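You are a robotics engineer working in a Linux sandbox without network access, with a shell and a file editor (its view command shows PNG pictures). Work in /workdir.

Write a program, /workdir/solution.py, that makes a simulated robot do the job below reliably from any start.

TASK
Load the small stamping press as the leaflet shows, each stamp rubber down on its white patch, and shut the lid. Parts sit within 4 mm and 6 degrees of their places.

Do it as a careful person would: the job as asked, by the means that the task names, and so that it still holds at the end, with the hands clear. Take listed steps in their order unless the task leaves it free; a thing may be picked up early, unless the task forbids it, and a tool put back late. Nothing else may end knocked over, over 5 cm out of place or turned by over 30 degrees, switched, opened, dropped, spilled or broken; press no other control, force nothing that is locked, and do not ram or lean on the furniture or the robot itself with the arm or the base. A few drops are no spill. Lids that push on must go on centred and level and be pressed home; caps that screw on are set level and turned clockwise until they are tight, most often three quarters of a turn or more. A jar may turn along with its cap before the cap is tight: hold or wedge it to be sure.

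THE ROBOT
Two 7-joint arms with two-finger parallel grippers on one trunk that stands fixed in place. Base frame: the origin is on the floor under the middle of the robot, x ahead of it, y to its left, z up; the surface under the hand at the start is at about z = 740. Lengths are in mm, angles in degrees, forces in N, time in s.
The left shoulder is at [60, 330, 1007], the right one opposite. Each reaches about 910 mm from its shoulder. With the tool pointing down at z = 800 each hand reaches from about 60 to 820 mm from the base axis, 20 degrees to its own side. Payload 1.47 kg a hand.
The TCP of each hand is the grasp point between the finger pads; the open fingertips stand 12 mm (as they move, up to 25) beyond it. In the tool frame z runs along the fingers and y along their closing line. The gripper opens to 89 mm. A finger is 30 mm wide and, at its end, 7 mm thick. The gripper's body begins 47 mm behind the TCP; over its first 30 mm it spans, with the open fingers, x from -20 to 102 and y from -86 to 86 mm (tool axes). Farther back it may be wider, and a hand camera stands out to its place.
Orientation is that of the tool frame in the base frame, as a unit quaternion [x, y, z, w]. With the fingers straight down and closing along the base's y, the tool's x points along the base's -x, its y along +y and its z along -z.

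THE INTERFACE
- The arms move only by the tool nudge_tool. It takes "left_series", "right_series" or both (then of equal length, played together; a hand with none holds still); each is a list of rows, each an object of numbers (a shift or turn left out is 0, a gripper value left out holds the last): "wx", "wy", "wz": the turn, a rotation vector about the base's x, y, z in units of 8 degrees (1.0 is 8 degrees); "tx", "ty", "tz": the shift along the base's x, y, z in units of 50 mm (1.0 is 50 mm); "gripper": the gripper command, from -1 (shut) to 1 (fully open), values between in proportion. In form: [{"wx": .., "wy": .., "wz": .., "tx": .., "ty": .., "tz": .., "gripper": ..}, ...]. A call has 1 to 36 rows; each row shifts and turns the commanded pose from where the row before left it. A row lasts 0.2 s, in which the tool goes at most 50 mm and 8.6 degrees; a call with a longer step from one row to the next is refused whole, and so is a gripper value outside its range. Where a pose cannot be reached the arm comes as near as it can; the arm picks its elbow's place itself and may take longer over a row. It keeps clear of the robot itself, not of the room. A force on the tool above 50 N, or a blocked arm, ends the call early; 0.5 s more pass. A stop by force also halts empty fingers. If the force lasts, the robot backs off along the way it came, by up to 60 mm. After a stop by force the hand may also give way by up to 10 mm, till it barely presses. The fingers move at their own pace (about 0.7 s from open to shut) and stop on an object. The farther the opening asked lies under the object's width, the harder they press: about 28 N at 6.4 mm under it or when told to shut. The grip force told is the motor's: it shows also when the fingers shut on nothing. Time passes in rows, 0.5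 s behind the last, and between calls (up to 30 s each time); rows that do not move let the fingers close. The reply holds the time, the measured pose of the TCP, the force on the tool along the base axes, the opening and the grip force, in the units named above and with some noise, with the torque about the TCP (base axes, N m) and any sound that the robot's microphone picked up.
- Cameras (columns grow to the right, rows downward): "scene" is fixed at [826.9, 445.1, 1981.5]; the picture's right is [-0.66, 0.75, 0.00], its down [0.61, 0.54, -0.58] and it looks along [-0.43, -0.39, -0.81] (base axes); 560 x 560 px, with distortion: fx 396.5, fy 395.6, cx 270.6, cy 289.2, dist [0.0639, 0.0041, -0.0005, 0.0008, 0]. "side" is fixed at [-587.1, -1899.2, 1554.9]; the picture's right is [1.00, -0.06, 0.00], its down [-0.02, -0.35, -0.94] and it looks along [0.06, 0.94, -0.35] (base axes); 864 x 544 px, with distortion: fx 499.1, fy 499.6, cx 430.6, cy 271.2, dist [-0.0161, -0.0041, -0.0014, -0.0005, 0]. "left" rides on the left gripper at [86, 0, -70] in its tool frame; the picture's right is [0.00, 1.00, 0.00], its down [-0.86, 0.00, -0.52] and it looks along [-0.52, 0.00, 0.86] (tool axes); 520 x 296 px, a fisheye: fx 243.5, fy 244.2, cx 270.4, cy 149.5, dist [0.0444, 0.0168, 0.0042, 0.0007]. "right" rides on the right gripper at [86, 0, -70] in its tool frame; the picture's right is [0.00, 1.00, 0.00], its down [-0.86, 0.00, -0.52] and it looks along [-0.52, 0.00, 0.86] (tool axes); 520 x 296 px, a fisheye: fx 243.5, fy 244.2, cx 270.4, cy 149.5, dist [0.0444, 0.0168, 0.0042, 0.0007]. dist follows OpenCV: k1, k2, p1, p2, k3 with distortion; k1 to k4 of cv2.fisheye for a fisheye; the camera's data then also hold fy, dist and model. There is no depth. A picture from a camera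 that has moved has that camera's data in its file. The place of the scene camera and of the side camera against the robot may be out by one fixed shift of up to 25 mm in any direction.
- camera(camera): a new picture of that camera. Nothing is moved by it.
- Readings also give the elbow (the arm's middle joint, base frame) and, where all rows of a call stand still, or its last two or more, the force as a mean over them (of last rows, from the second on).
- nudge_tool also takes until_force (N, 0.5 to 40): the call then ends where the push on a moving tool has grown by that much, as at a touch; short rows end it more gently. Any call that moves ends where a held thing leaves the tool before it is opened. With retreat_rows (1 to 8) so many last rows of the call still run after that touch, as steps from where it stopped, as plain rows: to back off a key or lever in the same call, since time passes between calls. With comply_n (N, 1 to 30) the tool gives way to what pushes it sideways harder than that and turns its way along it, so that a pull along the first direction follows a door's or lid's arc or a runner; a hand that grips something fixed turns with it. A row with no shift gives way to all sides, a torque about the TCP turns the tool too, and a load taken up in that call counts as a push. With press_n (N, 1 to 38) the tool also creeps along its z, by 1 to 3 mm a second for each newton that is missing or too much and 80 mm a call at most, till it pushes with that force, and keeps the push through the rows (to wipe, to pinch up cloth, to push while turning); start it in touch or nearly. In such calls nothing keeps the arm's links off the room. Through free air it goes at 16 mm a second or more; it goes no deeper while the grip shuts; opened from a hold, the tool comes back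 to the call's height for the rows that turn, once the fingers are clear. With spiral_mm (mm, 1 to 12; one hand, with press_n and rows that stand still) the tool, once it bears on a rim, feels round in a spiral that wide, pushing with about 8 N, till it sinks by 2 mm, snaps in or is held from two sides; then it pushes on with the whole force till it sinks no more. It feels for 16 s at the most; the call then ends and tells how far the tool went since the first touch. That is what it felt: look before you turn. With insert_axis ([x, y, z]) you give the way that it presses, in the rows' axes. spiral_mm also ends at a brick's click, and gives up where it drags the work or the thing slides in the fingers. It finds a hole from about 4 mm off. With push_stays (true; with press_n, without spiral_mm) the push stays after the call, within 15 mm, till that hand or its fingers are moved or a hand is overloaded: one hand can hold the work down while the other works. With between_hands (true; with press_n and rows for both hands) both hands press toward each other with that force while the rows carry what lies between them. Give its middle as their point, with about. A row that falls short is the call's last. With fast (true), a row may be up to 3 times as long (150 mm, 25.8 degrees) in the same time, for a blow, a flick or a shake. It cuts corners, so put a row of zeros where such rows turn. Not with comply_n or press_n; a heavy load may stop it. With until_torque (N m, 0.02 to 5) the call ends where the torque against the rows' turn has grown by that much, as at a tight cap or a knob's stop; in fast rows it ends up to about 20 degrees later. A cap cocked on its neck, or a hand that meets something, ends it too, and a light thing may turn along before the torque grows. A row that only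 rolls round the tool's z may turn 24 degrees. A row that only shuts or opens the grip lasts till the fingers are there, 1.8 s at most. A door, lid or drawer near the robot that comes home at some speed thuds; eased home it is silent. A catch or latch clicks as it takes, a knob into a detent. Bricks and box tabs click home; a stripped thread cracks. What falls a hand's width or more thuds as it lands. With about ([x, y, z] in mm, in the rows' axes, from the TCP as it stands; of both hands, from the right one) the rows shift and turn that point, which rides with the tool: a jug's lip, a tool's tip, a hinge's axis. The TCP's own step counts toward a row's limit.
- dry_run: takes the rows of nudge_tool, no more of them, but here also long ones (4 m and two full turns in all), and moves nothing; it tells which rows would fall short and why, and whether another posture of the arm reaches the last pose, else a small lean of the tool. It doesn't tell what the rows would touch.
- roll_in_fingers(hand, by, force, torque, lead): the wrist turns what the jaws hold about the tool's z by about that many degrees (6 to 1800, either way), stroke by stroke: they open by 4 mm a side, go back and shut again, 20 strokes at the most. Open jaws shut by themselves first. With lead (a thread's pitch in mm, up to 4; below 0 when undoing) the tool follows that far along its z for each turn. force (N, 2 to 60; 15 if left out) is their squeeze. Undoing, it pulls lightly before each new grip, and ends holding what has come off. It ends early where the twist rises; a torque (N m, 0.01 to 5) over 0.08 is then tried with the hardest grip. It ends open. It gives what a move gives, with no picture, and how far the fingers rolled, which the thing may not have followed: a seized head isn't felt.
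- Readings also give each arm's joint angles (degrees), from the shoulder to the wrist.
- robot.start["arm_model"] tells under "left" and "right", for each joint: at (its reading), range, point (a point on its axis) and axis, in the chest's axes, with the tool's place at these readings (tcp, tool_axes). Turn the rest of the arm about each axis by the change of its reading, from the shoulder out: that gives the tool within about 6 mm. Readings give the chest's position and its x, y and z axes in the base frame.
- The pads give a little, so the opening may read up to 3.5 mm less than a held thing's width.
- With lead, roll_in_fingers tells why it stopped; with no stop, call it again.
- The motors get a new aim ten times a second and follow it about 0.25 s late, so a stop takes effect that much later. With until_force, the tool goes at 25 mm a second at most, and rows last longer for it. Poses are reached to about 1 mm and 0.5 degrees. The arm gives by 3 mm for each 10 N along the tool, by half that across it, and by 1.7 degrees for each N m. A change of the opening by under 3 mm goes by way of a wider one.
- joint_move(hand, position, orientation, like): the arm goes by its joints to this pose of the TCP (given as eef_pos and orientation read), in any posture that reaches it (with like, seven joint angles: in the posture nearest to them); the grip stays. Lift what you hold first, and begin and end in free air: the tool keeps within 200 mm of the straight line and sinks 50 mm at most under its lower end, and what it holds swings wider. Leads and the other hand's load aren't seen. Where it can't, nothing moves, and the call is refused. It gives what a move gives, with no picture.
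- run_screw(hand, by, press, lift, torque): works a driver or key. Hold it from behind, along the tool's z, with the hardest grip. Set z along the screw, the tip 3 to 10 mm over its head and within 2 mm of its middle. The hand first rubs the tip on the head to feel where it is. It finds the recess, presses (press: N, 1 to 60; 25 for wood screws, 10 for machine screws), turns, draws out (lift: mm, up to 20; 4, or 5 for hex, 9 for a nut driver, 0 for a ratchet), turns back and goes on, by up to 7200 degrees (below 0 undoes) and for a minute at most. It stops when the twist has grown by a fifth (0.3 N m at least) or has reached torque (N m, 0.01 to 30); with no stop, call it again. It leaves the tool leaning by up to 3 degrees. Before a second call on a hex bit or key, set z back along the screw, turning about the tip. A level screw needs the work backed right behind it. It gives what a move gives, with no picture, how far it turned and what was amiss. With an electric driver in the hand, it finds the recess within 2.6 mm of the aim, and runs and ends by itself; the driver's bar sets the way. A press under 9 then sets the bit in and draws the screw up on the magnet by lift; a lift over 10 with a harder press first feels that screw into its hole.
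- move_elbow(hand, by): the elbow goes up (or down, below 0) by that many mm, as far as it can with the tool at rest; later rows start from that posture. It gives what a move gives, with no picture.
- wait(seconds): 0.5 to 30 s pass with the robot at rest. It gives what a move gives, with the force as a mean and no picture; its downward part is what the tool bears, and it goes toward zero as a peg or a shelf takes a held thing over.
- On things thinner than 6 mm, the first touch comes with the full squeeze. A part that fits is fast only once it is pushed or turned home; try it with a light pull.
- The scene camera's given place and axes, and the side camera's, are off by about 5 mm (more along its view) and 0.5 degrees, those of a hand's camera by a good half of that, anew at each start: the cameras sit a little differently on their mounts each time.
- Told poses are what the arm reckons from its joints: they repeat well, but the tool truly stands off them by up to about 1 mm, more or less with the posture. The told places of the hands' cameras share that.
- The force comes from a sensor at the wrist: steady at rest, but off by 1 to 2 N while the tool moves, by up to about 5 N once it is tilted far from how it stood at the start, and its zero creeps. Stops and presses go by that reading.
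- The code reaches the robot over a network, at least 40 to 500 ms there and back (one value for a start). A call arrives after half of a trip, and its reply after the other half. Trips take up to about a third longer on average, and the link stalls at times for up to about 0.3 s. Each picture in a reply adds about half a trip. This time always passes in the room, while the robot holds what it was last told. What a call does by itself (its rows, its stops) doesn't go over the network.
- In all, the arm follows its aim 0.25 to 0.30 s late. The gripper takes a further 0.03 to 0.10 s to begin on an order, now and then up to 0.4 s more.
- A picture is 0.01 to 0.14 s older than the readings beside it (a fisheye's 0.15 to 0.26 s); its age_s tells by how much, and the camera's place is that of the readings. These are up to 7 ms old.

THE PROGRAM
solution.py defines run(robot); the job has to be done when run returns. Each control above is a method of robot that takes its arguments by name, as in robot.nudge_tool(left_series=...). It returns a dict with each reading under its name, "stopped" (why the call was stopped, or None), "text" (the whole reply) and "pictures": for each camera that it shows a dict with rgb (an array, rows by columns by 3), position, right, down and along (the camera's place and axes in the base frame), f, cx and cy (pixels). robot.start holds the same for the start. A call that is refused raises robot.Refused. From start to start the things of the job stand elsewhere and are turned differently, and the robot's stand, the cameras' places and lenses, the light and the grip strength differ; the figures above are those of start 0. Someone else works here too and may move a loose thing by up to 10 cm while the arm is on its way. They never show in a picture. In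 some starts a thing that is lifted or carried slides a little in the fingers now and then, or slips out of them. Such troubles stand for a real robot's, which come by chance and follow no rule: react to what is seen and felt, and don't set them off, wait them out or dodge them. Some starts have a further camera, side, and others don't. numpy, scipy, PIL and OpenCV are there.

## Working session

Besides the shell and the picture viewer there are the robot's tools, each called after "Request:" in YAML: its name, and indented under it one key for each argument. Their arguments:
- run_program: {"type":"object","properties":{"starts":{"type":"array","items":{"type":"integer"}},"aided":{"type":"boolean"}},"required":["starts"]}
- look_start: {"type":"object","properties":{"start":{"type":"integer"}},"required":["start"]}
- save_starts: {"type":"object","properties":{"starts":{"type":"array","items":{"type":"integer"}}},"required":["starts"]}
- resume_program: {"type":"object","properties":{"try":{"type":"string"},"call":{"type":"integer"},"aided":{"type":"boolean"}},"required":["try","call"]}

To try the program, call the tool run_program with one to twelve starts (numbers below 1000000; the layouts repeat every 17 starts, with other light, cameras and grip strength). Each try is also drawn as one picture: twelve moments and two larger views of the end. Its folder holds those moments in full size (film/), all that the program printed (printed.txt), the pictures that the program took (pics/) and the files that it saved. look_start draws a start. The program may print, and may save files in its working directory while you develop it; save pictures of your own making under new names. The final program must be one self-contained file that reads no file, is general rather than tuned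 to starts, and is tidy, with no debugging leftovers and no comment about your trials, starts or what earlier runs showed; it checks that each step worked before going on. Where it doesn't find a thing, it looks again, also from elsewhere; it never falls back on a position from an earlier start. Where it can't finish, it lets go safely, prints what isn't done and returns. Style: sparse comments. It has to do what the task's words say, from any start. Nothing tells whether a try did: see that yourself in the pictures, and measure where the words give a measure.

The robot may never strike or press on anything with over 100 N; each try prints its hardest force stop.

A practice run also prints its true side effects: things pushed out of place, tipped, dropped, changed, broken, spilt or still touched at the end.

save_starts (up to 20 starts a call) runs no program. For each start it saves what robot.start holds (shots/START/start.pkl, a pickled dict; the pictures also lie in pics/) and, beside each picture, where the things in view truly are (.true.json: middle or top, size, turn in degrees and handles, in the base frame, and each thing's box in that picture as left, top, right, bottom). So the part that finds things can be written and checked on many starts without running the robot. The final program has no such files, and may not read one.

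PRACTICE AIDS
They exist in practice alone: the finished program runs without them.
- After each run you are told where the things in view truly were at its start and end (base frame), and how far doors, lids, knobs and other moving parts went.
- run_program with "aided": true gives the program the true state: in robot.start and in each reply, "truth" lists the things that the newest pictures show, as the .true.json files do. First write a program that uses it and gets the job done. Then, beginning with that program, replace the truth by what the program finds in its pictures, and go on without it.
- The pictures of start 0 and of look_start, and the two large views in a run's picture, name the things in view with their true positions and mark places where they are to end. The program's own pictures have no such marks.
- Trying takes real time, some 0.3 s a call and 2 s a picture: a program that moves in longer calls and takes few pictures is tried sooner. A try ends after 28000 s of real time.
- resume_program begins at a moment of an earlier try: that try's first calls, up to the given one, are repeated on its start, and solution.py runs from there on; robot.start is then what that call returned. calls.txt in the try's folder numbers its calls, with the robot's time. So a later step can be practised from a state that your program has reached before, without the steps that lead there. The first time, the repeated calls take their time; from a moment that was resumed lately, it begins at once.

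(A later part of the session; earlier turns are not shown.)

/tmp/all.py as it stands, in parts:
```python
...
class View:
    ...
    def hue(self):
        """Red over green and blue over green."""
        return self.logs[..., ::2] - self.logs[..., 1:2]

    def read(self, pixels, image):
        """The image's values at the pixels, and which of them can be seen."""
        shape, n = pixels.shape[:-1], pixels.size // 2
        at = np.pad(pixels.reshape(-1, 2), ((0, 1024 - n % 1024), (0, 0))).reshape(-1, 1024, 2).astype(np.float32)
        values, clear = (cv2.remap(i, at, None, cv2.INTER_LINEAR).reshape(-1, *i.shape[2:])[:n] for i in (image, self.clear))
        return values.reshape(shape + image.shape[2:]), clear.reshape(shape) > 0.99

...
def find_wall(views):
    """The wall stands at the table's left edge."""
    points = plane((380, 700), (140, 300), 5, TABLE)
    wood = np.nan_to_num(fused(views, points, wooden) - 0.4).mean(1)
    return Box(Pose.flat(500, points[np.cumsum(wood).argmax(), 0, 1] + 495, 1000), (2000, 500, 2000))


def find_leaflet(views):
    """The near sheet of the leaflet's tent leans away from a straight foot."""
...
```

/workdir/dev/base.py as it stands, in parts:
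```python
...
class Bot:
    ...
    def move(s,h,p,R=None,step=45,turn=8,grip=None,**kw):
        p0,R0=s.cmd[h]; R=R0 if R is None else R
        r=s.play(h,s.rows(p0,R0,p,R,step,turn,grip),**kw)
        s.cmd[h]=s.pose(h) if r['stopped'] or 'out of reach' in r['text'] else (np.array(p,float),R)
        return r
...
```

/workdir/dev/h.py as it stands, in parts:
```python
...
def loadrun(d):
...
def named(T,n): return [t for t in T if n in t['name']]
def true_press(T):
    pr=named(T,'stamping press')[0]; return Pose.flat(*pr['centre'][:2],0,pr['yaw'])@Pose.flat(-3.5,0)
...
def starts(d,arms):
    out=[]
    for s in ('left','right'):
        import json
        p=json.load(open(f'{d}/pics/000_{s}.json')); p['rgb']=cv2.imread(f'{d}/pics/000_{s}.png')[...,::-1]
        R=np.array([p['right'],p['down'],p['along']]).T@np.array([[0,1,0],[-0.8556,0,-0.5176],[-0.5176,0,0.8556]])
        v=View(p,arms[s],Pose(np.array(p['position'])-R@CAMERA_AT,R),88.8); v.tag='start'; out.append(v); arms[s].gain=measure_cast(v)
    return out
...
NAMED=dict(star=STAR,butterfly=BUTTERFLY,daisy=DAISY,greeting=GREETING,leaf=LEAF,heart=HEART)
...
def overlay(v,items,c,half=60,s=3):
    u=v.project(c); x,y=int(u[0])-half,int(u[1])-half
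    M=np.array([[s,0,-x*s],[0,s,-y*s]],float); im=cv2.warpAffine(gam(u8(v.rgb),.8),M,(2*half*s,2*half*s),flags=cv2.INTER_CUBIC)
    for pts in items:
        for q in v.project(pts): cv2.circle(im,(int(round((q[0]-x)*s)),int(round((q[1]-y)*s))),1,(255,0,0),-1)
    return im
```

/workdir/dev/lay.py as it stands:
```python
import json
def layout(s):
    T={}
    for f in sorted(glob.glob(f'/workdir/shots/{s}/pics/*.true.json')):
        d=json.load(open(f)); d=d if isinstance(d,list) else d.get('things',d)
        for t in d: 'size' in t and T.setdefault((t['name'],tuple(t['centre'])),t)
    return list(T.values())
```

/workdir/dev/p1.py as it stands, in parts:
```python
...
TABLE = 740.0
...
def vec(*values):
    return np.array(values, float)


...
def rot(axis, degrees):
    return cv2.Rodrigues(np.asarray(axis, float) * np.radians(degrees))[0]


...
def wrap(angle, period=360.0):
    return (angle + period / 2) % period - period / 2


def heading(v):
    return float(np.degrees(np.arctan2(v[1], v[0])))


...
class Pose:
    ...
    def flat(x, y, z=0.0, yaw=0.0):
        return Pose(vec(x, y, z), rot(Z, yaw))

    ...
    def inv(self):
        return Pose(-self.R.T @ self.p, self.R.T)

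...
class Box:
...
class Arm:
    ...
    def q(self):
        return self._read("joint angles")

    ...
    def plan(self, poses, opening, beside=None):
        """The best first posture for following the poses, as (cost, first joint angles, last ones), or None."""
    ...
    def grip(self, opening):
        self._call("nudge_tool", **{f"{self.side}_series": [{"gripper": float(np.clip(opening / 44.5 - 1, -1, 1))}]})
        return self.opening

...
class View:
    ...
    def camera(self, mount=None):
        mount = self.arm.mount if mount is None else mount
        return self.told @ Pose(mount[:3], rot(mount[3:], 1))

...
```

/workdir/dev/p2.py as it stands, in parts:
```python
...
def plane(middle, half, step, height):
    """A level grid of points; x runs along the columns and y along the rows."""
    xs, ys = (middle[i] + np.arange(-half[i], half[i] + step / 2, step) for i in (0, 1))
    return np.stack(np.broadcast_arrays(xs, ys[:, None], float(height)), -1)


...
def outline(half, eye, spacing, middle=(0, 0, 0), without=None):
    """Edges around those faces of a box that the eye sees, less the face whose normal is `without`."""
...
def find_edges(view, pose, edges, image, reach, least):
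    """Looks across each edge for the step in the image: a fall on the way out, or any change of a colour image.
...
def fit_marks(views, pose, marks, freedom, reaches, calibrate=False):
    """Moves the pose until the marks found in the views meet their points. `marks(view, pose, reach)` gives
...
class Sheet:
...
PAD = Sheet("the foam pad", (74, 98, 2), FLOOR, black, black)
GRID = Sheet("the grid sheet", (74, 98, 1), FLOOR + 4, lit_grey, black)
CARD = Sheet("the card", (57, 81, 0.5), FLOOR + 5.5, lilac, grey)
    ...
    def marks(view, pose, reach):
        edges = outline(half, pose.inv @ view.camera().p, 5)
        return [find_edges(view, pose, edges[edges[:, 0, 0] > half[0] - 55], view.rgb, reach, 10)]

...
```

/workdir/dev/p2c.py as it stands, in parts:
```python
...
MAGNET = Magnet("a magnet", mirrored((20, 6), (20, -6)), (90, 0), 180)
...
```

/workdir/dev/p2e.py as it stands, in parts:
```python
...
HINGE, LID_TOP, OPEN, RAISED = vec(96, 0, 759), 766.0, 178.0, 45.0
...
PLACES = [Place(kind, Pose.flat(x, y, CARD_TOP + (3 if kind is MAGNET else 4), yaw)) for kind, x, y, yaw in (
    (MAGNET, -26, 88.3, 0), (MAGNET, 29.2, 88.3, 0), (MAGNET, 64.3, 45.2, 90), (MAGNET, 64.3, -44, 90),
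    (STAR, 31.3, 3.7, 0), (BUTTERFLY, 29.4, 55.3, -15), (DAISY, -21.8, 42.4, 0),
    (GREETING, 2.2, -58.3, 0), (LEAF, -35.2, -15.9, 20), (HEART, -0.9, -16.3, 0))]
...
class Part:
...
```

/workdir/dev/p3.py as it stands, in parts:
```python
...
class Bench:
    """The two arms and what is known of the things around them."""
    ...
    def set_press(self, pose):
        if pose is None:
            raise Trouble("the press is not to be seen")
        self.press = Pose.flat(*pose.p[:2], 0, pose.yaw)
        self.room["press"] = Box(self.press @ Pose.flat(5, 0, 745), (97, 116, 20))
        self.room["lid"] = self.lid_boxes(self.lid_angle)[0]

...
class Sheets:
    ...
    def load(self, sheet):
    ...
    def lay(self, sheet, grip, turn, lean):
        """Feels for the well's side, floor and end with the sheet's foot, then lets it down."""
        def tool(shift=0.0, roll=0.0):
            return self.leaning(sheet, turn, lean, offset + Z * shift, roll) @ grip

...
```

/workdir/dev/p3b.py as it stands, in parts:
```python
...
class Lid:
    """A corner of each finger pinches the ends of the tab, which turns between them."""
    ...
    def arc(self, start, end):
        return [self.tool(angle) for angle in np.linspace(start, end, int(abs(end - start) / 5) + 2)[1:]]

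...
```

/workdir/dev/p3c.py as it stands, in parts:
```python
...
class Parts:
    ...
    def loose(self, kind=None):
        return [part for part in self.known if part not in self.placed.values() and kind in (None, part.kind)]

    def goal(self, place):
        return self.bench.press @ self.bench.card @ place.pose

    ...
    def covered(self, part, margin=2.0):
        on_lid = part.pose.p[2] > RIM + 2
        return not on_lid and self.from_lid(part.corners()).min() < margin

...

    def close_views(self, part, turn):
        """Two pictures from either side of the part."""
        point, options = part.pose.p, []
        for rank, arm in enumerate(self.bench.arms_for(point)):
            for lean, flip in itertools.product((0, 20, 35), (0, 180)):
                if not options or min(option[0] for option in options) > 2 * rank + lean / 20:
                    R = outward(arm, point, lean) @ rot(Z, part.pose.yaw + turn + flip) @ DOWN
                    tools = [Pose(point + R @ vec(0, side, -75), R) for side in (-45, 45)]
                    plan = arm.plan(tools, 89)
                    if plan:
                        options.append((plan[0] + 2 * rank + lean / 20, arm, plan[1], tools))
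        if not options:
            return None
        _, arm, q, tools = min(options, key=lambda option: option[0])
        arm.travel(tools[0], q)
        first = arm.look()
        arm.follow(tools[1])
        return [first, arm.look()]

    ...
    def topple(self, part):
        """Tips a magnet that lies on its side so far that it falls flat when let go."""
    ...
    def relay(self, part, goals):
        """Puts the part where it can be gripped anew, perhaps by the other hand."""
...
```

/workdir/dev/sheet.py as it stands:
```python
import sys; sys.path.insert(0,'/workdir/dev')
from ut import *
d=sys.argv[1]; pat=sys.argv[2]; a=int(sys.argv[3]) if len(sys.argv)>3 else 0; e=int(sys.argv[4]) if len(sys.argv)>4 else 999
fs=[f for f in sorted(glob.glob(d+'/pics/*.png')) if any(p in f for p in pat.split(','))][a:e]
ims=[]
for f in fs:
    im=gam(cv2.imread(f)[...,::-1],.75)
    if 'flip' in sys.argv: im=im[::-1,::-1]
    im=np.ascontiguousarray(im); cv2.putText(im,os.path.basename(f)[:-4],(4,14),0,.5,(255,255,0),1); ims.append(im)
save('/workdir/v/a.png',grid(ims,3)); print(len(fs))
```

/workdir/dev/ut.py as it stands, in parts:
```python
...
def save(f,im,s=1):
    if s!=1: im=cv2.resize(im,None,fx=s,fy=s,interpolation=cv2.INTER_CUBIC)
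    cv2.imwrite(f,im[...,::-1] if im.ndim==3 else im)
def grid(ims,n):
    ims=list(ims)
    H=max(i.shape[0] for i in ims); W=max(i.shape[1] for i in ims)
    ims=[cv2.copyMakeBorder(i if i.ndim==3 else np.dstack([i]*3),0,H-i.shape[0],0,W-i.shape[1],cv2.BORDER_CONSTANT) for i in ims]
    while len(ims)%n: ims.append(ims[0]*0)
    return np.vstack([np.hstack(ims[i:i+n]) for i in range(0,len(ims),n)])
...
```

```bash
cd /workdir && cat > dev/t_plan.py <<'E'
exec(open('/workdir/dev/h.py').read()); exec(open('/workdir/dev/lay.py').read())
def fake(s):
    T=layout(s); st=pickle.load(open(f'/workdir/shots/{s}/start.pkl','rb'))
    b=Bench(types.SimpleNamespace(start=st,Refused=KeyError)); b.set_press(true_press(T))
    arms={'left':b.left,'right':b.right}; S=starts(f'/workdir/shots/{s}',arms)
    b.room.update(wall=find_wall(S),leaflet=find_leaflet(S),bin=None)
    b.left.parked=False; b.right.parked=True
    return b,T
for s in map(int,sys.argv[1:]):
    t0=time.time(); b,T=fake(s); out=f'{s:2d} '
    sh=Sheets.__new__(Sheets); sh.bench,sh.arm,sh.room,sh.standing=b,b.right,b.room,{}
    for sheet,n in ((PAD,'foam'),(GRID,'grid'),(CARD,'card')):
        t=named(T,n)
        if not t: continue
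        t=t[0]; a=wrap(t['yaw'],180); a=a if abs(a)<45 else wrap(a+90,180)
        R=rot(Z,a); sh.standing[sheet]=Pose(vec(*t['centre']),R@np.c_[Z,X,Y]); b.room[sheet]=Box(sh.standing[sheet],np.add(sheet.half,2))
    for sheet in list(sh.standing):
        pose=sh.standing[sheet]; del b.room[sheet]
        try: r=sh.plan(sheet,pose); out+=f'{sheet.name[4:8]}({r[3]},{r[4]}) '
        except Trouble as e: out+=f'!!{e} '
        del sh.standing[sheet]
    lid=Lid(b); P=Parts(b,lid); P.__dict__['bare']=plane((520,150),(200,300),10,TABLE).reshape(-1,3)
    for t in named(T,'teal magnet'): P.known.append(Part(MAGNET,Pose.flat(*t['centre'],t['yaw'])@Pose(np.zeros(3),rot(X,90*(t['tilt']==90)))))
    for n,k in NAMED.items():
        for t in named(T,n): P.known.append(Part(k,Pose.flat(*t['centre'],t['yaw']+180)))
    out+='\n    '
    for place in PLACES:
        c=sorted(P.loose(place.kind),key=lambda p:P.covered(p,20))
        if not c: out+='? '; continue
        part=c[0]; goals=[P.goal(place)@Pose.flat(0,0,0,t) for t in ((0,180) if place.kind is MAGNET else (0,))]
        tag=place.kind.name.split()[1][:4]
        if P.covered(part): tag+='-COV'; b.lid_angle=RAISED
        if part.on_side:
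            P.shift=lambda part,move:setattr(part,'pose',move.goal)
            for _ in range(2):
                if part.on_side: tag+='-top%d'%P.topple(part)
        m=P.plan(part,goals)
        if not m:
            P.shift=lambda part,move:setattr(part,'pose',move.goal)
            tag+='-relay%d'%P.relay(part,goals); m=P.plan(part,goals)
        b.lid_angle=OPEN
        out+=tag+(f':{m.arm.side[0]}{m.grip.cost:.1f} ' if m else '!!NONE ')
        part.pose=goals[0]; P.placed[place]=part
    o=[]
    for arm,lid.side in itertools.product((b.left,b.right),(1,-1)):
        pl=arm.plan([lid.tool(OPEN)+Z*50,lid.tool(OPEN)]+lid.arc(OPEN,0)[::-4][::-1],62)
        if pl: o.append(f'{arm.side[0]}{lid.side}:{pl[0]:.1f}')
    print(out,'lid',o,f'{time.time()-t0:.0f}s',flush=True)
E
export OMP_NUM_THREADS=1; (python3 dev/t_plan.py 0 1 2 3 4 5 6 7 8 > /tmp/p1.txt 2>&1 &  python3 dev/t_plan.py 9 10 11 12 13 14 15 16 > /tmp/p2.txt 2>&1; wait); cat /tmp/p1.txt /tmp/p2.txt
```

```text
 0 foam(0,50) grid(0,50) card(0,50) 
    magn:l0.0 magn:l0.0 magn:l0.0 magn:l1.2 star:l0.0 butt:l0.0 dais:l0.0 gree:l0.0 leaf:l1.0 hear:l0.0  lid ['l-1:4.6', 'r1:0.0'] 2s
 1 foam(0,50) grid(0,50) card(0,60) 
    magn:l1.2 magn:l3.2 magn:l0.0 magn:l0.0 star:l0.0 butt:l0.0 dais:l1.2 gree:l0.0 leaf:l2.5 hear:l0.0  lid ['l-1:3.5', 'r-1:0.0'] 4s
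 2 foam(0,78) grid(0,78) card(0,78) 
    magn:l0.0 magn:l0.0 magn:l1.2 magn:l0.0 star-COV:l0.0 butt:l0.0 dais:l0.0 gree-COV:l1.2 leaf:l1.2 hear:l1.2  lid ['l-1:0.0', 'r1:0.0'] 3s
 3 foam(0,50) grid(0,50) card(0,50) 
    magn:l0.0 magn:l0.0 magn:l0.0 magn:l0.0 star:l0.0 butt:l0.0 dais:l0.0 gree:l0.0 leaf:l1.0 hear:l0.0  lid ['r1:0.0'] 2s
 4 foam(0,50) grid(0,50) card(0,60) 
    magn:r0.0 magn:l4.5 magn:l0.0 magn:l0.0 star:l1.2 butt:l0.0 dais:l1.2 gree:l0.0 leaf:l1.0 hear:l0.0  lid ['l-1:0.0', 'r-1:0.0'] 5s
 5 foam(0,50) grid(0,50) card(0,50) 
    magn:l4.5 magn:r2.5 magn-top1-top1:r1.2 magn:r0.0 star:l1.2 butt-relay1:r0.0 dais:l1.2 gree:l0.0 leaf:l1.0 hear:l0.0  lid ['r-1:0.0'] 3s
 6 foam(0,70) grid(0,70) card(0,70) 
    magn:l0.0 magn:l0.0 magn:l0.0 magn:l0.0 star:l0.0 butt:l0.0 dais:l0.0 gree:l1.0 leaf:l1.0 hear:l0.0  lid ['l-1:0.0', 'r1:0.0'] 2s
 7 foam(0,50) grid(0,50) card(0,60) 
    magn:l1.2 magn:l0.0 magn:l0.0 magn-COV:l0.0 star:l0.0 butt:l0.0 dais:l1.0 gree:l0.0 leaf:l1.0 hear:l0.0  lid ['l-1:0.0', 'r-1:0.0'] 3s
 8 foam(0,50) grid(0,50) card(0,50) 
    magn:l0.0 magn:l1.2 magn:l0.0 magn:l0.0 star:l0.0 butt:l0.0 dais:l0.0 gree:l0.0 leaf:l1.0 hear:l0.0  lid ['l-1:0.2', 'r1:0.0'] 3s
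 9 foam(0,50) grid(0,50) card(0,50) 
    magn:l0.0 magn:l0.0 magn:l2.5 magn:l0.0 star:l0.0 butt:l0.0 dais:l0.0 gree:l0.0 leaf:l1.0 hear:l0.0  lid ['l1:0.0', 'r-1:0.0'] 2s
10 foam(0,50) grid(0,50) card(0,50) 
    magn:l0.0 magn-COV:l0.0 magn-COV:l0.0 magn-COV:l0.0 star:l0.0 butt:l0.0 dais:l0.0 gree:l0.0 leaf:l1.0 hear:l0.0  lid ['l1:0.1', 'l-1:0.0', 'r1:0.0'] 2s
11 foam(0,50) grid(0,50) card(0,60) 
    magn:l2.5 magn:r0.0 magn:l0.0 magn:l0.0 star:l1.2 butt:l1.2 dais:l2.5 gree:l1.2 leaf:l2.5 hear:l1.2  lid ['l-1:0.0', 'r-1:0.2'] 4s
12 foam(0,50) grid(0,50) card(0,50) 
    magn:l0.0 magn:l1.2 magn:l0.0 magn:l0.0 star:l0.0 butt:l0.0 dais:l0.0 gree:l0.0 leaf:l1.0 hear:l0.0  lid ['r-1:0.0'] 3s
13 foam(0,50) grid(0,50) card(0,50) 
    magn-top1:l0.0 magn:l0.0 magn:l0.0 magn:l0.0 star:l0.0 butt:l0.0 dais:l0.0 gree:l0.0 leaf:l1.2 hear:l0.0  lid ['l-1:0.0', 'r1:0.0'] 2s
14 foam(0,50) grid(0,50) card(0,50) 
    magn:l0.0 magn:l0.0 magn:l0.0 magn-COV:l0.0 star:l0.0 butt:l0.0 dais:l0.0 gree:l0.0 leaf:l1.0 hear:l0.0  lid ['l-1:0.0', 'r1:0.0'] 2s
15 foam(0,50) grid(0,50) card(0,50) 
    magn:l1.2 magn:l0.0 magn:l0.0 magn-top1:l1.2 star:l0.0 butt:l0.0 dais:l0.0 gree-COV:r1.2 leaf:l2.5 hear:l1.2  lid ['l-1:0.0', 'r1:0.0'] 4s
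16 foam(0,50) grid(0,50) card(0,50) 
    magn:l0.0 magn:l0.0 magn:l0.0 magn-COV:l0.0 star:l0.0 butt:l0.0 dais:l0.0 gree-COV:l0.0 leaf:l1.0 hear:l0.0  lid ['l-1:0.0', 'r1:0.0'] 2s
```

Request:
run_program:
  starts: [17,37]
  aided: true

```text
start 17: the program ran to its end; ended at 1089 s after 654 calls; force stops 0; side effects: none; picture: runs/013_start17/film.png
truly, at the start (base frame, mm): small stamping press middle [484.0, 15.0, 749.0], turned 122.0 degrees; daisy rubber stamp middle [695.0, 362.0, 752.0], turned 90.0 degrees; butterfly rubber stamp middle [695.0, 298.0, 752.0], turned 90.0 degrees; star rubber stamp middle [697.0, 234.0, 752.0], turned 90.0 degrees; leaf rubber stamp middle [628.0, 370.0, 752.0], turned 90.0 degrees; heart rubber stamp middle [628.0, 322.0, 752.0], turned 90.0 degrees; greeting rubber stamp middle [628.0, 248.0, 752.0], turned 90.0 degrees; teal magnet middle [599.0, 461.0, 744.0], turned -16.0 degrees; teal magnet middle [710.0, 146.0, 744.0], turned -157.0 degrees; teal magnet middle [531.0, 409.0, 751.0], turned 55.0 degrees; teal magnet middle [775.0, 287.0, 744.0], turned -21.0 degrees; lilac card panel middle [618.0, -277.0, 803.0], turned -98.0 degrees; magnetic grid sheet middle [613.0, -316.0, 820.0], turned -98.0 degrees; thick foam pad middle [608.0, -356.0, 820.0], turned 82.0 degrees; small press lid middle [384.0, 176.0, 760.0], turned to 178.0 degrees (shut 0.0, open 178.0); sheet holder middle [613.0, -316.0, 756.0], turned -98.0 degrees
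truly, at the end (base frame, mm): small stamping press middle [484.0, 15.0, 749.0], turned 122.0 degrees; daisy rubber stamp middle [695.0, 362.0, 752.0], turned 90.0 degrees; butterfly rubber stamp middle [695.0, 298.0, 752.0], turned 90.0 degrees; star rubber stamp middle [697.0, 234.0, 752.0], turned 90.0 degrees; leaf rubber stamp middle [628.0, 370.0, 752.0], turned 90.0 degrees; heart rubber stamp middle [628.0, 322.0, 752.0], turned 90.0 degrees; greeting rubber stamp middle [628.0, 248.0, 752.0], turned 90.0 degrees; teal magnet middle [589.0, 465.0, 744.0], turned -12.0 degrees; teal magnet middle [418.0, -14.0, 753.0], turned -58.0 degrees; teal magnet middle [531.0, 409.0, 751.0], turned 55.0 degrees; teal magnet middle [448.0, -62.0, 753.0], turned -58.0 degrees; lilac card panel middle [510.0, 6.0, 750.0], turned 122.0 degrees; magnetic grid sheet middle [486.0, 11.0, 749.0], turned 122.0 degrees; thick foam pad middle [486.0, 13.0, 746.0], turned 122.0 degrees; small press lid middle [384.0, 176.0, 760.0], turned to 178.0 degrees (shut 0.0, open 178.0); sheet holder middle [613.0, -316.0, 756.0], turned -98.0 degrees
truly, parts that move: small press lid turns from 0 (shut) to 178 (open) degrees: 178 at the start, 178 to 178 on the way, 178 at the end
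not free 
857 inspect a magnet [593.6 464.1 743. ] 166 [-0. -0.  1.] 1.0  l o44.0
863 refit a magnet 0.94 0.37 0.24  l o50.0
869 down 0.02 40 50.0 3.0  l o50.0
872 held  l o40.0
879 track False 0.77 25.8 -0.02  l o40.0
879 hover False  l o40.0 |teal m hand[-8.9  0.7 21.9] y-90 t0
890 put [0.4 0.5 0.4]  l o40.0
898 track False 0.61 2.1 -0.08  l o44.0
898 track True 0.96 25.2 0.19  l o44.0
898 miss the place for a magnet was not free 
904 inspect a magnet [592.7 464.2 742.9] 166 [-0. -0.  1.] 1.0  l o44.0
909 refit a magnet 0.61 1.7 0.17  l o50.0
918 down 0.19 40 50.0 3.0  l o50.0
921 held  l o40.0 |teal m hand[-9.9  0.6 21.5] y89 t0
928 track False 0.82 25.0 -0.23  l o40.0
928 hover False  l o40.0 |teal m hand[-11.3   1.3  21.2] y89 t0
939 put [-0.2  0.5 -0.2]  l o40.0 |teal m hand[-9.8  0.3 21.2] y-90 t0
947 track False 0.62 3.4 0.01  l o44.0
947 track True 0.95 25.0 0.28  l o44.0
947 miss the place for a magnet was not free 
953 inspect a magnet [591.6 464.7 742.9] 167 [-0. -0.  1.] 1.0  l o44.0
958 refit a magnet 0.61 1.9 -0.18  l o50.0
965 down 0.24 40 50.0 3.0  l o50.0
967 held  l o40.0 |teal m hand[-11.1   0.2  21.5] y90 t0
974 track False 0.81 30.6 -0.21  l o40.0
974 hover False  l o40.0 |teal m hand[-12.3   1.   21.3] y-90 t1
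985 put [0.3 0.3 0.3]  l o40.0
993 track False 0.61 1.4 -0.03  l o44.0
993 track True 0.87 30.2 0.30  l o44.0
993 miss the place for a magnet was not free 
1000 inspect a magnet [591.1 465.2 742.9] 167 [-0. -0.  1.] 1.0  l o44.0
1007 refit a magnet 0.67 1.3 3.8  l o50.0
1014 down 0.08 40 50.0 3.0  l o50.0
1016 held  l o40.5 |teal m hand[-9.4  0.9 21.8] y86 t0
1023 track False 0.78 24.4 -0.30  l o40.5
1023 hover False  l o40.5 |teal m hand[-11.3   1.   22. ] y87 t0
1034 put [-0.1 -0.1  0.3]  l o40.5 |teal m hand[-9.9  0.5 21.6] y87 t0
1042 track False 0.57 0.94 0.01  l o43.2
1042 track True 0.92 24.7 0.22  l o43.2
1042 miss the place for a magnet was not free 
1048 inspect a magnet [589.7 465.  742.6] 168 [-0. -0.  1.] 1.0  l o43.2
1054 refit a magnet 0.61 1.5 -0.04  l o50.0
1061 down 0.28 40 50.0 3.0  l o50.5
1063 held  l o40.0
1070 track False 0.75 27.6 -0.31  l o40.0
1070 hover False  l o40.0 |teal m hand[-11.3   0.6  21.7] y-90 t0
1081 put [-0.2  0.4  0.3]  l o40.0
1089 track False 0.59 0.81 -0.04  l o44.0
1089 track True 0.96 28.5 0.02  l o44.0
1089 miss the place for a magnet was not free 
Not done: magnets and stamps, shutting the lid (a magnet does not stay in its place).
END 1088.9 (array([486.2,  12.4,   0. ]), 121.6)

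start 37: the program ran to its end; ended at 387 s after 226 calls; force stops 0; side effects: none; picture: runs/013_start37/film.png
truly, at the start (base frame, mm): small stamping press middle [501.0, -25.0, 749.0], turned 129.0 degrees; daisy rubber stamp middle [695.0, 362.0, 752.0], turned 90.0 degrees; butterfly rubber stamp middle [695.0, 298.0, 752.0], turned 90.0 degrees; star rubber stamp middle [696.0, 234.0, 752.0], turned 90.0 degrees; leaf rubber stamp middle [628.0, 370.0, 752.0], turned 90.0 degrees; heart rubber stamp middle [627.0, 322.0, 752.0], turned 90.0 degrees; greeting rubber stamp middle [628.0, 248.0, 752.0], turned 90.0 degrees; teal magnet middle [472.0, 434.0, 744.0], turned 150.0 degrees; teal magnet middle [580.0, 421.0, 744.0], turned -23.0 degrees; teal magnet middle [698.0, 107.0, 744.0], turned -117.0 degrees; teal magnet middle [438.0, 375.0, 744.0], turned -105.0 degrees; lilac card panel middle [581.0, -286.0, 803.0], turned -93.0 degrees; magnetic grid sheet middle [579.0, -326.0, 820.0], turned -93.0 degrees; thick foam pad middle [577.0, -366.0, 820.0], turned 87.0 degrees; small press lid middle [382.0, 122.0, 760.0], turned to 178.0 degrees (shut 0.0, open 178.0); stamp board middle [610.0, 300.0, 744.0], turned -90.0 degrees
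truly, at the end (base frame, mm): small stamping press middle [501.0, -25.0, 749.0], turned 129.0 degrees; daisy rubber stamp middle [695.0, 362.0, 752.0], turned 90.0 degrees; butterfly rubber stamp middle [695.0, 298.0, 752.0], turned 90.0 degrees; star rubber stamp middle [696.0, 234.0, 752.0], turned 90.0 degrees; leaf rubber stamp middle [628.0, 370.0, 752.0], turned 90.0 degrees; heart rubber stamp middle [627.0, 322.0, 752.0], turned 90.0 degrees; greeting rubber stamp middle [628.0, 248.0, 752.0], turned 90.0 degrees; teal magnet middle [472.0, 434.0, 744.0], turned 150.0 degrees; teal magnet middle [580.0, 421.0, 744.0], turned -23.0 degrees; teal magnet middle [698.0, 107.0, 744.0], turned -117.0 degrees; teal magnet middle [438.0, 375.0, 744.0], turned -105.0 degrees; lilac card panel middle [581.0, -286.0, 803.0], turned 87.0 degrees; magnetic grid sheet middle [579.0, -326.0, 820.0], turned 87.0 degrees; thick foam pad middle [503.0, -27.0, 746.0], turned 129.0 degrees; small press lid middle [382.0, 122.0, 760.0], turned to 178.0 degrees (shut 0.0, open 178.0); sheet holder middle [579.0, -326.0, 756.0], turned -93.0 degrees
truly, parts that move: small press lid turns from 0 (shut) to 178 (open) degrees: 178 at the start, 178 to 178 on the way, 178 at the end
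105 pinch None  r o3.9
109 out None  r o3.9 |thick  hand[-0.7 -0.8 72.8] y18 t90
116 track False 0.95 1.9 -0.08  r o3.9
116 hover  r o3.9 |thick  hand[-1.   0.6 72.6] y86 t50
127 side None 4.7  r o3.9 |thick  [-15.7  -6.3 817. ] y-6 t50
131 floor None -6.1  r o3.9 |thick  [-14.8  -1.9 808. ] y0 t50
143 ladder 2.7 None  r o50.4 |thick  [ 12.1  -0.5 754. ] y0 t6
148 track False 0.75 2.3 0.21  r o50.4
157 feel [0. 0.] 6.0  r o0.0
157 seat 0.36  r o0.0
164 feel [45.  0.] 10.4  r o0.0
174 feel [-45.  -0.] 1.5  r o0.0
182 feel [ 0. 69.] 6.2  r o0.0
191 feel [ -0. -69.] 6.3  r o0.0
201 slide [-8.   0.1 -0. ] None  r o0.0 |thick  [  9.1   0.6 753. ] y0 t6
204 track False 0.71 0.12 -0.01  r o0.0
213 feel [0. 0.] 6.4  r o0.0
213 seat 0.33  r o0.0
220 feel [45.  0.] 10.8  r o0.0
229 feel [-45.  -0.] 1.8  r o0.0
238 feel [ 0. 69.] 6.3  r o0.0
246 feel [ -0. -69.] 6.1  r o0.0
256 slide [-8.  -0.2 -0. ] None  r o0.0 |thick  [  4.9   0.1 753. ] y0 t6
260 track False 0.68 0.10 -0.02  r o0.0
260 track True 0.67 0.08 -0.02  r o0.0
264 track False 0.86 1.1 -0.32  r o0.0
275 feel [0. 0.] 6.6  r o0.0
275 seat 0.28  r o0.0
284 feel [45.  0.] 10.8  r o0.0
294 feel [-45.  -0.] 2.3  r o0.0
303 feel [ 0. 69.] 6.9  r o0.0
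311 feel [ -0. -69.] 6.4  r o0.0
321 slide [-8.  -0.5 -0. ] None  r o0.0 |thick  [  2.1  -0.1 753. ] y0 t5
325 track False 0.70 1.2 0.26  r o0.0
325 track True 0.70 1.2 0.26  r o0.0
330 track False 0.84 0.23 0.01  r o0.0
340 feel [0. 0.] 7.0  r o0.0
340 seat 0.26  r o0.0
347 feel [45.  0.] 11.1  r o0.0
356 feel [-45.  -0.] 2.4  r o0.0
364 feel [ 0. 69.] 6.6  r o0.0
373 feel [ -0. -69.] 6.5  r o0.0
383 slide [-8.  -0.1 -0. ] None  r o0.0 |thick  [  0.7  -0.3 746. ] y0 t0
Not done: foam pad, grid sheet, card, magnets and stamps, shutting the lid (the foam pad does not lie flat in the well).
END 387.2 (array([504.5, -28.5,   0. ]), 128.4)
```

```bash
cd /workdir && head -90 runs/013_start17/printed.txt | cut -c1-240; head -12 runs/013_start37/printed.txt | cut -c1-200; python3 dev/sheet.py runs/013_start17 left 11 23
```

```text
95 pinch None  r o4.1
99 out None  r o4.1 |thick  hand[ 0.9 -0.3 72.2] y67 t90
105 track False 0.96 1.4 -0.04  r o4.1
105 hover  r o4.1 |thick  hand[ 0.9  1.  71.8] y86 t50
113 side None 6.9  r o4.1 |thick  [-14.9  -5.  816. ] y-6 t50
119 floor None 0.77  r o4.1 |thick  [-14.5  -0.5 802. ] y0 t50
133 ladder 11.4 None  r o50.0 |thick  [  3.   -0.8 753. ] y0 t5
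138 track False 0.82 1.5 0.27  r o50.0
146 feel [0. 0.] 7.0  r o0.0
146 seat 0.48  r o0.0
152 feel [45.  0.] 11.6  r o0.0
161 feel [-45.  -0.] 2.8  r o0.0
169 feel [ 0. 69.] 7.4  r o0.0
177 feel [ -0. -69.] 7.2  r o0.0
186 slide [-8.  -0.2 -0. ] None  r o0.0 |thick  [  1.6  -1.2 753. ] y0 t5
189 track False 0.74 0.35 -0.16  r o0.0
197 feel [0. 0.] 7.2  r o0.0
197 seat 0.48  r o0.0
204 feel [45.  0.] 11.5  r o0.0
212 feel [-45.  -0.] 2.8  r o0.0
220 feel [ 0. 69.] 7.1  r o0.0
228 feel [ -0. -69.] 7.2  r o0.0
237 slide [-8.   0.1 -0. ] None  r o0.0 |thick  [  0.7  -0.6 746. ] y0 t0
240 track False 0.99 0.11 -0.05  r o0.0
250 feel [0. 0.] -0.34  r o0.0
250 seat 0.51  r o0.0
268 pinch None  r o1.6 |magnet hand[ 0.7 -0.8 71.9] y90 t89
272 out None  r o1.6 |magnet hand[ 1.1 -0.5 71.4] y-84 t89
279 track False 0.96 0.93 -0.04  r o1.6
279 hover  r o1.6 |magnet hand[ 0.8  1.1 70.8] y85 t50
288 side None 5.9  r o1.6 |magnet [-13.6  -4.7 816. ] y-5 t50
292 floor None 1.3  r o1.6 |magnet [-13.1  -0.2 805. ] y0 t50
307 ladder None None  r o49.7 |magnet [ -1.    0.4 749. ] y0 t0
312 track False 0.96 1.5 0.20  r o49.7
322 feel [0. 0.] -0.74  r o0.0
322 seat 1.0  r o0.0
347 pinch None  r o1.1
350 out None  r o1.1 |lilac  hand[ 1.4 -0.5 51.7] y-86 t89
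357 track False 0.99 1.4 -0.21  r o1.1
357 hover  r o1.1 |lilac  hand[ 2.   1.  51.5] y85 t50
366 side None 6.6  r o1.1 |lilac  [-22.8 -21.3 804. ] y-5 t50
370 floor None 2.7  r o1.1 |lilac  [-22.9 -17.7 794. ] y0 t50
385 ladder None None  r o50.5 |lilac  [-17.9 -17.3 750. ] y0 t0
390 track False 0.98 1.3 0.28  r o50.5
390 card [-17.5 -16.8   0. ] -0.07  r o50.5
400 slide [-1.5 -2.2 -0. ] None  r o0.0 |lilac  [-18.4 -18.1 750. ] y0 t0
403 track False 0.88 0.33 -0.07  r o0.0
403 card [-17.5 -17.6   0. ] 0.03  r o0.0
403 known [('magne', 0.95, 708.0, 147.0), ('magne', 0.6, 400.0, 71.0), ('e but', 0.92, 696.0, 301.0), ('e gre', 0.83, 630.0, 250.0), ('magne', 0.96, 772.0, 289.0), ('magne', 0.95, 597.0, 460.0), ('magne', 0.94, 531.0, 410.0), ('magne', 0.58
432 inspect a magnet [774.2 287.3 742.9] 159 [ 0. -0.  1.] 1.0  l o88.8
436 refit a magnet 1.0 0.40 0.25  l o21.6
445 down 1.5 12 22.0 1.2  l o21.6
447 held  l o11.9 |press  [-200.5 -307.6  873. ] y147 t0
454 track False 0.89 2.7 -0.16  l o11.9
454 hover True  l o11.9 |teal m hand[-5.   0.8 26. ] y0 t0
463 put [ 0.   0.2 -0.1]  l o11.9 |teal m hand[-5.   0.7 26.3] y0 t0
468 track False 0.91 1.2 -0.30  l o14.9
468 refit a magnet 1.0 2.7 -0.06  l o14.9
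468 sits a magnet 1.8 0.23 -0.06 
476 inspect a magnet [708.9 145.4 743.2] 23 [0. 0. 1.] 1.0  l o14.9
480 refit a magnet 1.0 0.24 0.28  l o21.9
487 down 1.0 12 22.0 0.00  l o21.9
489 held  l o11.9 |teal m hand[-0.8  0.2 23.8] y-0 t0
495 track False 0.99 1.1 0.31  l o11.9
495 hover True  l o11.9 |teal m hand[-2.7  1.  23.8] y-0 t0
502 put [ 0.5 -0.1  0.5]  l o11.9 |teal m hand[-2.4  1.1 24.2] y0 t0
507 track False 1.0 0.73 0.25  l o14.9
507 refit a magnet 1.0 1.5 -0.19  l o14.9
507 sits a magnet 1.4 -0.44 0.46 
515 inspect a magnet [599.  461.4 743.4] 164 [-0. -0.  1.] 1.0  l o14.9
521 refit a magnet 0.61 2.2 -0.66  l o50.0
531 down -0.28 40 50.0 3.0  l o50.0
533 held  l o40.0 |teal m hand[-11.5   0.4  21.8] y-89 t0
541 track False 0.78 24.7 -0.26  l o40.0
541 hover False  l o40.0 |teal m hand[-12.8   1.   22. ] y-90 t0
552 put [0.2 0.8 0.3]  l o40.0 |teal m hand[-11.1  -0.1  21.6] y-89 t0
561 track False 0.57 1.1 0.08  l o44.0
561 track True 0.88 24.8 0.29  l o44.0
561 miss the place for a magnet was not free 
567 inspect a magnet [598.5 462.9 743.3] 164 [-0. -0.  1.] 1.0  l o44.0
572 refit a magnet 0.80 0.88 0.53  l o50.0
579 down -0.46 40 50.0 3.0  l o50.0
581 held  l o40.0 |teal m hand[-9.4  0.6 21.4] y90 t0
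588 track False 0.81 24.5 -0.23  l o40.0
588 hover False  l o40.0 |teal m hand[-10.2   0.8  21.8] y-90 t0
600 put [-0.1 -0.2  0.7]  l o40.0 |teal m hand[-8.8  0.8 21.8] y90 t0
607 track False 0.57 0.25 0.02  l o44.0
607 track True 0.89 24.4 0.25  l o44.0
607 miss the place for a magnet was not free 
614 inspect a magnet [597.2 462.4 742.6] 164 [-0. -0.  1.] 1.0  l o44.0
105 pinch None  r o3.9
109 out None  r o3.9 |thick  hand[-0.7 -0.8 72.8] y18 t90
116 track False 0.95 1.9 -0.08  r o3.9
116 hover  r o3.9 |thick  hand[-1.   0.6 72.6] y86 t50
127 side None 4.7  r o3.9 |thick  [-15.7  -6.3 817. ] y-6 t50
131 floor None -6.1  r o3.9 |thick  [-14.8  -1.9 808. ] y0 t50
143 ladder 2.7 None  r o50.4 |thick  [ 12.1  -0.5 754. ] y0 t6
148 track False 0.75 2.3 0.21  r o50.4
157 feel [0. 0.] 6.0  r o0.0
157 seat 0.36  r o0.0
164 feel [45.  0.] 10.4  r o0.0
174 feel [-45.  -0.] 1.5  r o0.0
12
```

View /workdir/v/a.png

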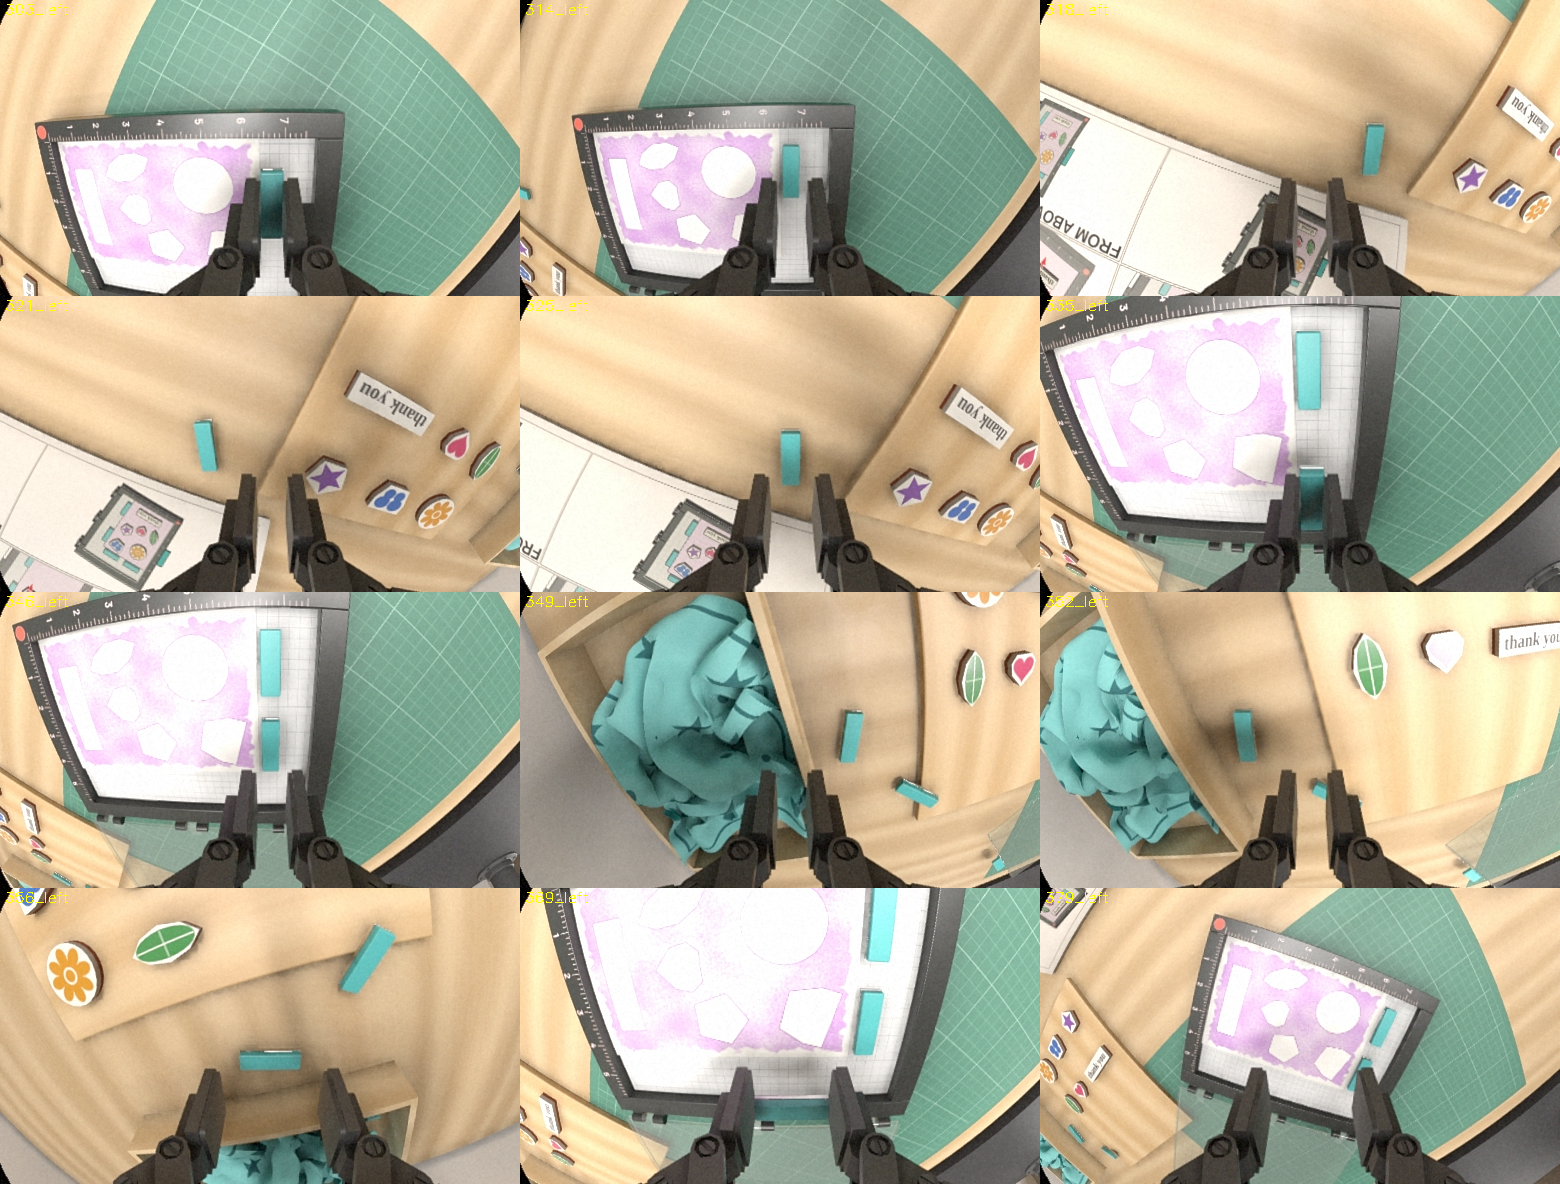

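```bash
cd /workdir && cat >> dev/h.py <<'E'
def replay(d):
    arms,views,T=loadrun(d); D=pickle.load(open(d+'/log.pkl','rb'))['log']
    for v,e in zip(views,D):
        v.t=e['t']; v.press=e['press'] and Pose(*e['press']); v.card=Pose(*e['card']); v.arm.mount,v.arm.gain=e['extra']
    return arms,views,T
E
cat > /tmp/a.py <<'E'
exec(open('/workdir/dev/h.py').read())
arms,views,T=replay('runs/013_start17')
print({k:a.mount for k,a in arms.items()})
P=Pose.flat(486.1,11.7,0,121.6); C=P@Pose.flat(-18,-18)
for i,v in enumerate(views[:62]):
    if v.tag in('survey','<listcomp>','close_views','pick') and not 7<=i<15: continue
    p,s=fit_marks([v],P,press_marks,(10,10,0,0,0,4),(6,3,2)); q=P.inv@p
    cam=P.inv@v.camera(); out=f'{i} {v.t:.0f} {v.tag[:9]:9s} {v.arm.side[0]} eye {cam.p.round()} hd {heading(cam.R[:,2]):4.0f} rim {q.p[:2]} {q.yaw:.2f} {s:.2f}'
    if v.t>405 or 388<v.t<405:
        p,s=fit_marks([v],C,patch_marks,(10,10,0,0,0,4),(6,3,2)); q=C.inv@p; out+=f'  card {q.p[:2]} {q.yaw:.2f} {s:.2f}'
    print(out)
E
python3 /tmp/a.py
```

```text
{'left': array([-1.13, -1.27,  0.12, -0.06,  0.29,  0.13]), 'right': array([ 3.25, -1.96, -3.74, -0.15,  0.45, -0.15])}
7 37 calibrate l eye [ 12.  63. 957.] hd -103 rim [-0.01  0.  ] 0.17 0.99
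8 41 calibrate l eye [ -80.   28. 1028.] hd  -18 rim [-0.1   0.15] 0.09 0.99
9 45 calibrate l eye [-30. -51. 958.] hd   62 rim [0.02 0.12] 0.22 0.91
10 49 calibrate l eye [  68.  -41. 1027.] hd  147 rim [0.01 0.18] 0.17 0.95
11 58 calibrate r eye [-54.  34. 959.] hd  -27 rim [-0.13 -0.1 ] 0.03 0.96
12 62 calibrate r eye [ -48.  -68. 1030.] hd   59 rim [-0.17 -0.28] -0.05 0.90
13 66 calibrate r eye [ 44. -45. 960.] hd  138 rim [-0.25 -0.08] -0.01 0.98
14 70 calibrate r eye [  66.   55. 1029.] hd -137 rim [-0.12 -0.05] -0.02 0.98
15 76 see       r eye [-295.   19. 1087.] hd  141 rim [0. 0.] -0.00 0.00
16 79 see       r eye [-375.   85. 1088.] hd  142 rim [0. 0.] -0.00 0.00
17 81 see       r eye [-442.  141. 1089.] hd  -44 rim [ 9.87 -2.07] -1.55 0.42
18 105 take      r eye [ 79.  82. 983.] hd -139 rim [ 1.18 -0.15] -0.05 0.96
19 138 look_over r eye [  8. -69. 980.] hd   99 rim [-0.33  0.08] 0.23 0.82
20 189 look_over r eye [  6. -69. 980.] hd   98 rim [ 0.   -0.03] 0.07 0.74
21 240 look_over r eye [  6. -69. 979.] hd   98 rim [ 0.08 -0.12] 0.01 0.99
22 253 see       r eye [-264.   -6. 1087.] hd  141 rim [0. 0.] -0.00 0.00
23 256 see       r eye [-345.   62. 1087.] hd  144 rim [0. 0.] -0.00 0.00
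24 258 see       r eye [-412.  117. 1087.] hd  -44 rim [12.03 -0.13] -0.04 1.00
25 279 take      r eye [ 81.  82. 986.] hd -139 rim [ 1.   -0.24] -0.03 0.96
26 312 look_over r eye [  7. -69. 980.] hd   99 rim [-0.45  0.11] 0.17 0.96
27 325 see       r eye [-234.  -31. 1054.] hd  142 rim [ 5.54 -2.08] -0.57 0.58
28 329 see       r eye [-316.   36. 1054.] hd  143 rim [ 6.12 -3.23] -1.98 0.58
29 331 see       r eye [-381.   90. 1054.] hd  -45 rim [11.79 -1.  ] -0.52 1.00
30 357 take      r eye [ 58.  67. 960.] hd -139 rim [ 0.87 -0.3 ] -0.04 0.99
31 390 look_over r eye [  7. -69. 979.] hd   99 rim [-0.41  0.12] 0.24 0.98  card [0.15 1.24] 0.17 1.00
32 403 look_over r eye [  6. -68. 980.] hd   99 rim [-0.45 -0.21] 0.16 0.88  card [0.11 0.1 ] 0.19 1.00
36 454 shift     l eye [-109.   70.  899.] hd    1 rim [ 2.25 -0.13] -0.00 0.89  card [ 0.12 -0.43] 0.52 0.99
37 468 fill      l eye [-107.   70.  919.] hd    1 rim [ 1.07 -0.54] -0.30 0.92  card [ 0.09 -0.43] 0.36 1.00
41 495 shift     l eye [-73.  72. 876.] hd    0 rim [0.19 0.08] 0.01 0.99  card [ 0.26 -0.22] 0.41 0.99
42 507 fill      l eye [-75.  71. 896.] hd    0 rim [-0.45  0.41] 0.26 1.00  card [-0.02  0.25] 0.44 0.91
46 541 shift     l eye [-49.  27. 874.] hd    0 rim [-25.2    0.04] -0.02 0.77  card [ 0.3  -0.02] 0.36 0.77
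47 561 look_over l eye [-88. -24. 977.] hd   21 rim [-0.37 -0.26] 0.29 0.88  card [ 0.25 -0.03] 0.41 1.00
51 588 shift     l eye [-49.  27. 875.] hd    1 rim [-24.85  -0.02] 0.06 0.81  card [-0.01 -0.09] 0.39 1.00
52 607 look_over l eye [-88. -23. 977.] hd   21 rim [-0.43 -0.17] 0.31 0.89  card [0.2  0.05] 0.41 0.98
56 635 shift     l eye [-50.  29. 875.] hd    1 rim [-31.07   0.06] -0.11 0.82  card [0.11 0.02] 0.41 1.00
57 654 look_over l eye [-93. -23. 977.] hd   20 rim [-0.07 -0.42] 0.31 0.86  card [ 0.55 -0.17] 0.42 1.00
61 684 shift     l eye [-49.  29. 874.] hd    0 rim [-25.05   0.02] 0.02 0.78  card [ 0.08 -0.08] 0.38 0.94
```

```bash
cd /workdir && cat > /tmp/a.py <<'E'
exec(open('/workdir/dev/h.py').read())
arms,views,T=replay('runs/013_start17')
def top(view,pose,reach): return MAGNET.marks(view,pose,reach)
def mk(h,m,feat):
    def sil(view,pose,reach):
        return [find_edges(view,pose,outline((20,6,h),pose.inv@view.camera().p,1.5,Z*m),feat(view),reach,0.1)]
    return sil
def ratio(v): return np.clip(-v.hue[...,0],0,0.6)
ims=[]; E={}
for i,v in enumerate(views):
    if v.tag not in('pick','fill','close_views','inspect'): continue
    for t in named(v.truth,'teal magnet'):
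        p=Pose.flat(*t['centre'],t['yaw'])
        if t['tilt'] or np.linalg.norm(p.p-v.tool.p)>100: continue
        cross=abs(p.R[:,0]@v.tool.R[:,0])<.5
        for n,m in (('top',top),('sil',mk(2.3,1.7,MAGNET.features)),('silr',mk(2.3,1.7,ratio)),('silr3',mk(3,1,ratio)),('silr4',mk(4,0,ratio))):
            q,s=fit_marks([v],p+vec(1,-1,0),m,(4,4,0,0,0,4),(5,3,2))
            E.setdefault((n,bool(cross)),[]).append((*(v.tool.R.T@(q.p-p.p))[:2],s))
        if len(ims)<10 and (i<50): ims.append(overlay(v,[p@outline((20,6,4),p.inv@v.camera().p,3)[:,0]],p.p,45,3))
for k,e in E.items(): print(k,len(e),np.mean(e,0),np.std(e,0))
save('v/a.png',grid(ims,5))
E
python3 /tmp/a.py
```

```text
('top', False) 33 [ 0.25 -0.17  1.  ] [0.7  0.45 0.  ]
('sil', False) 33 [-1.12  0.25  0.57] [1.39 0.67 0.14]
('silr', False) 33 [-1.26 -0.24  0.77] [0.71 0.43 0.12]
('silr3', False) 33 [-1.61 -0.23  0.66] [0.96 0.55 0.13]
('silr4', False) 33 [-2.   -0.15  0.58] [1.51 1.02 0.15]
('top', True) 12 [1.09 0.48 0.77] [0.74 0.25 0.1 ]
('sil', True) 12 [-0.77  0.3   0.51] [0.35 0.49 0.02]
('silr', True) 12 [-0.61  0.47  0.74] [0.39 0.26 0.09]
('silr3', True) 12 [-0.76  0.49  0.62] [0.91 0.23 0.05]
('silr4', True) 12 [0.44 0.47 0.55] [0.25 0.22 0.01]
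```

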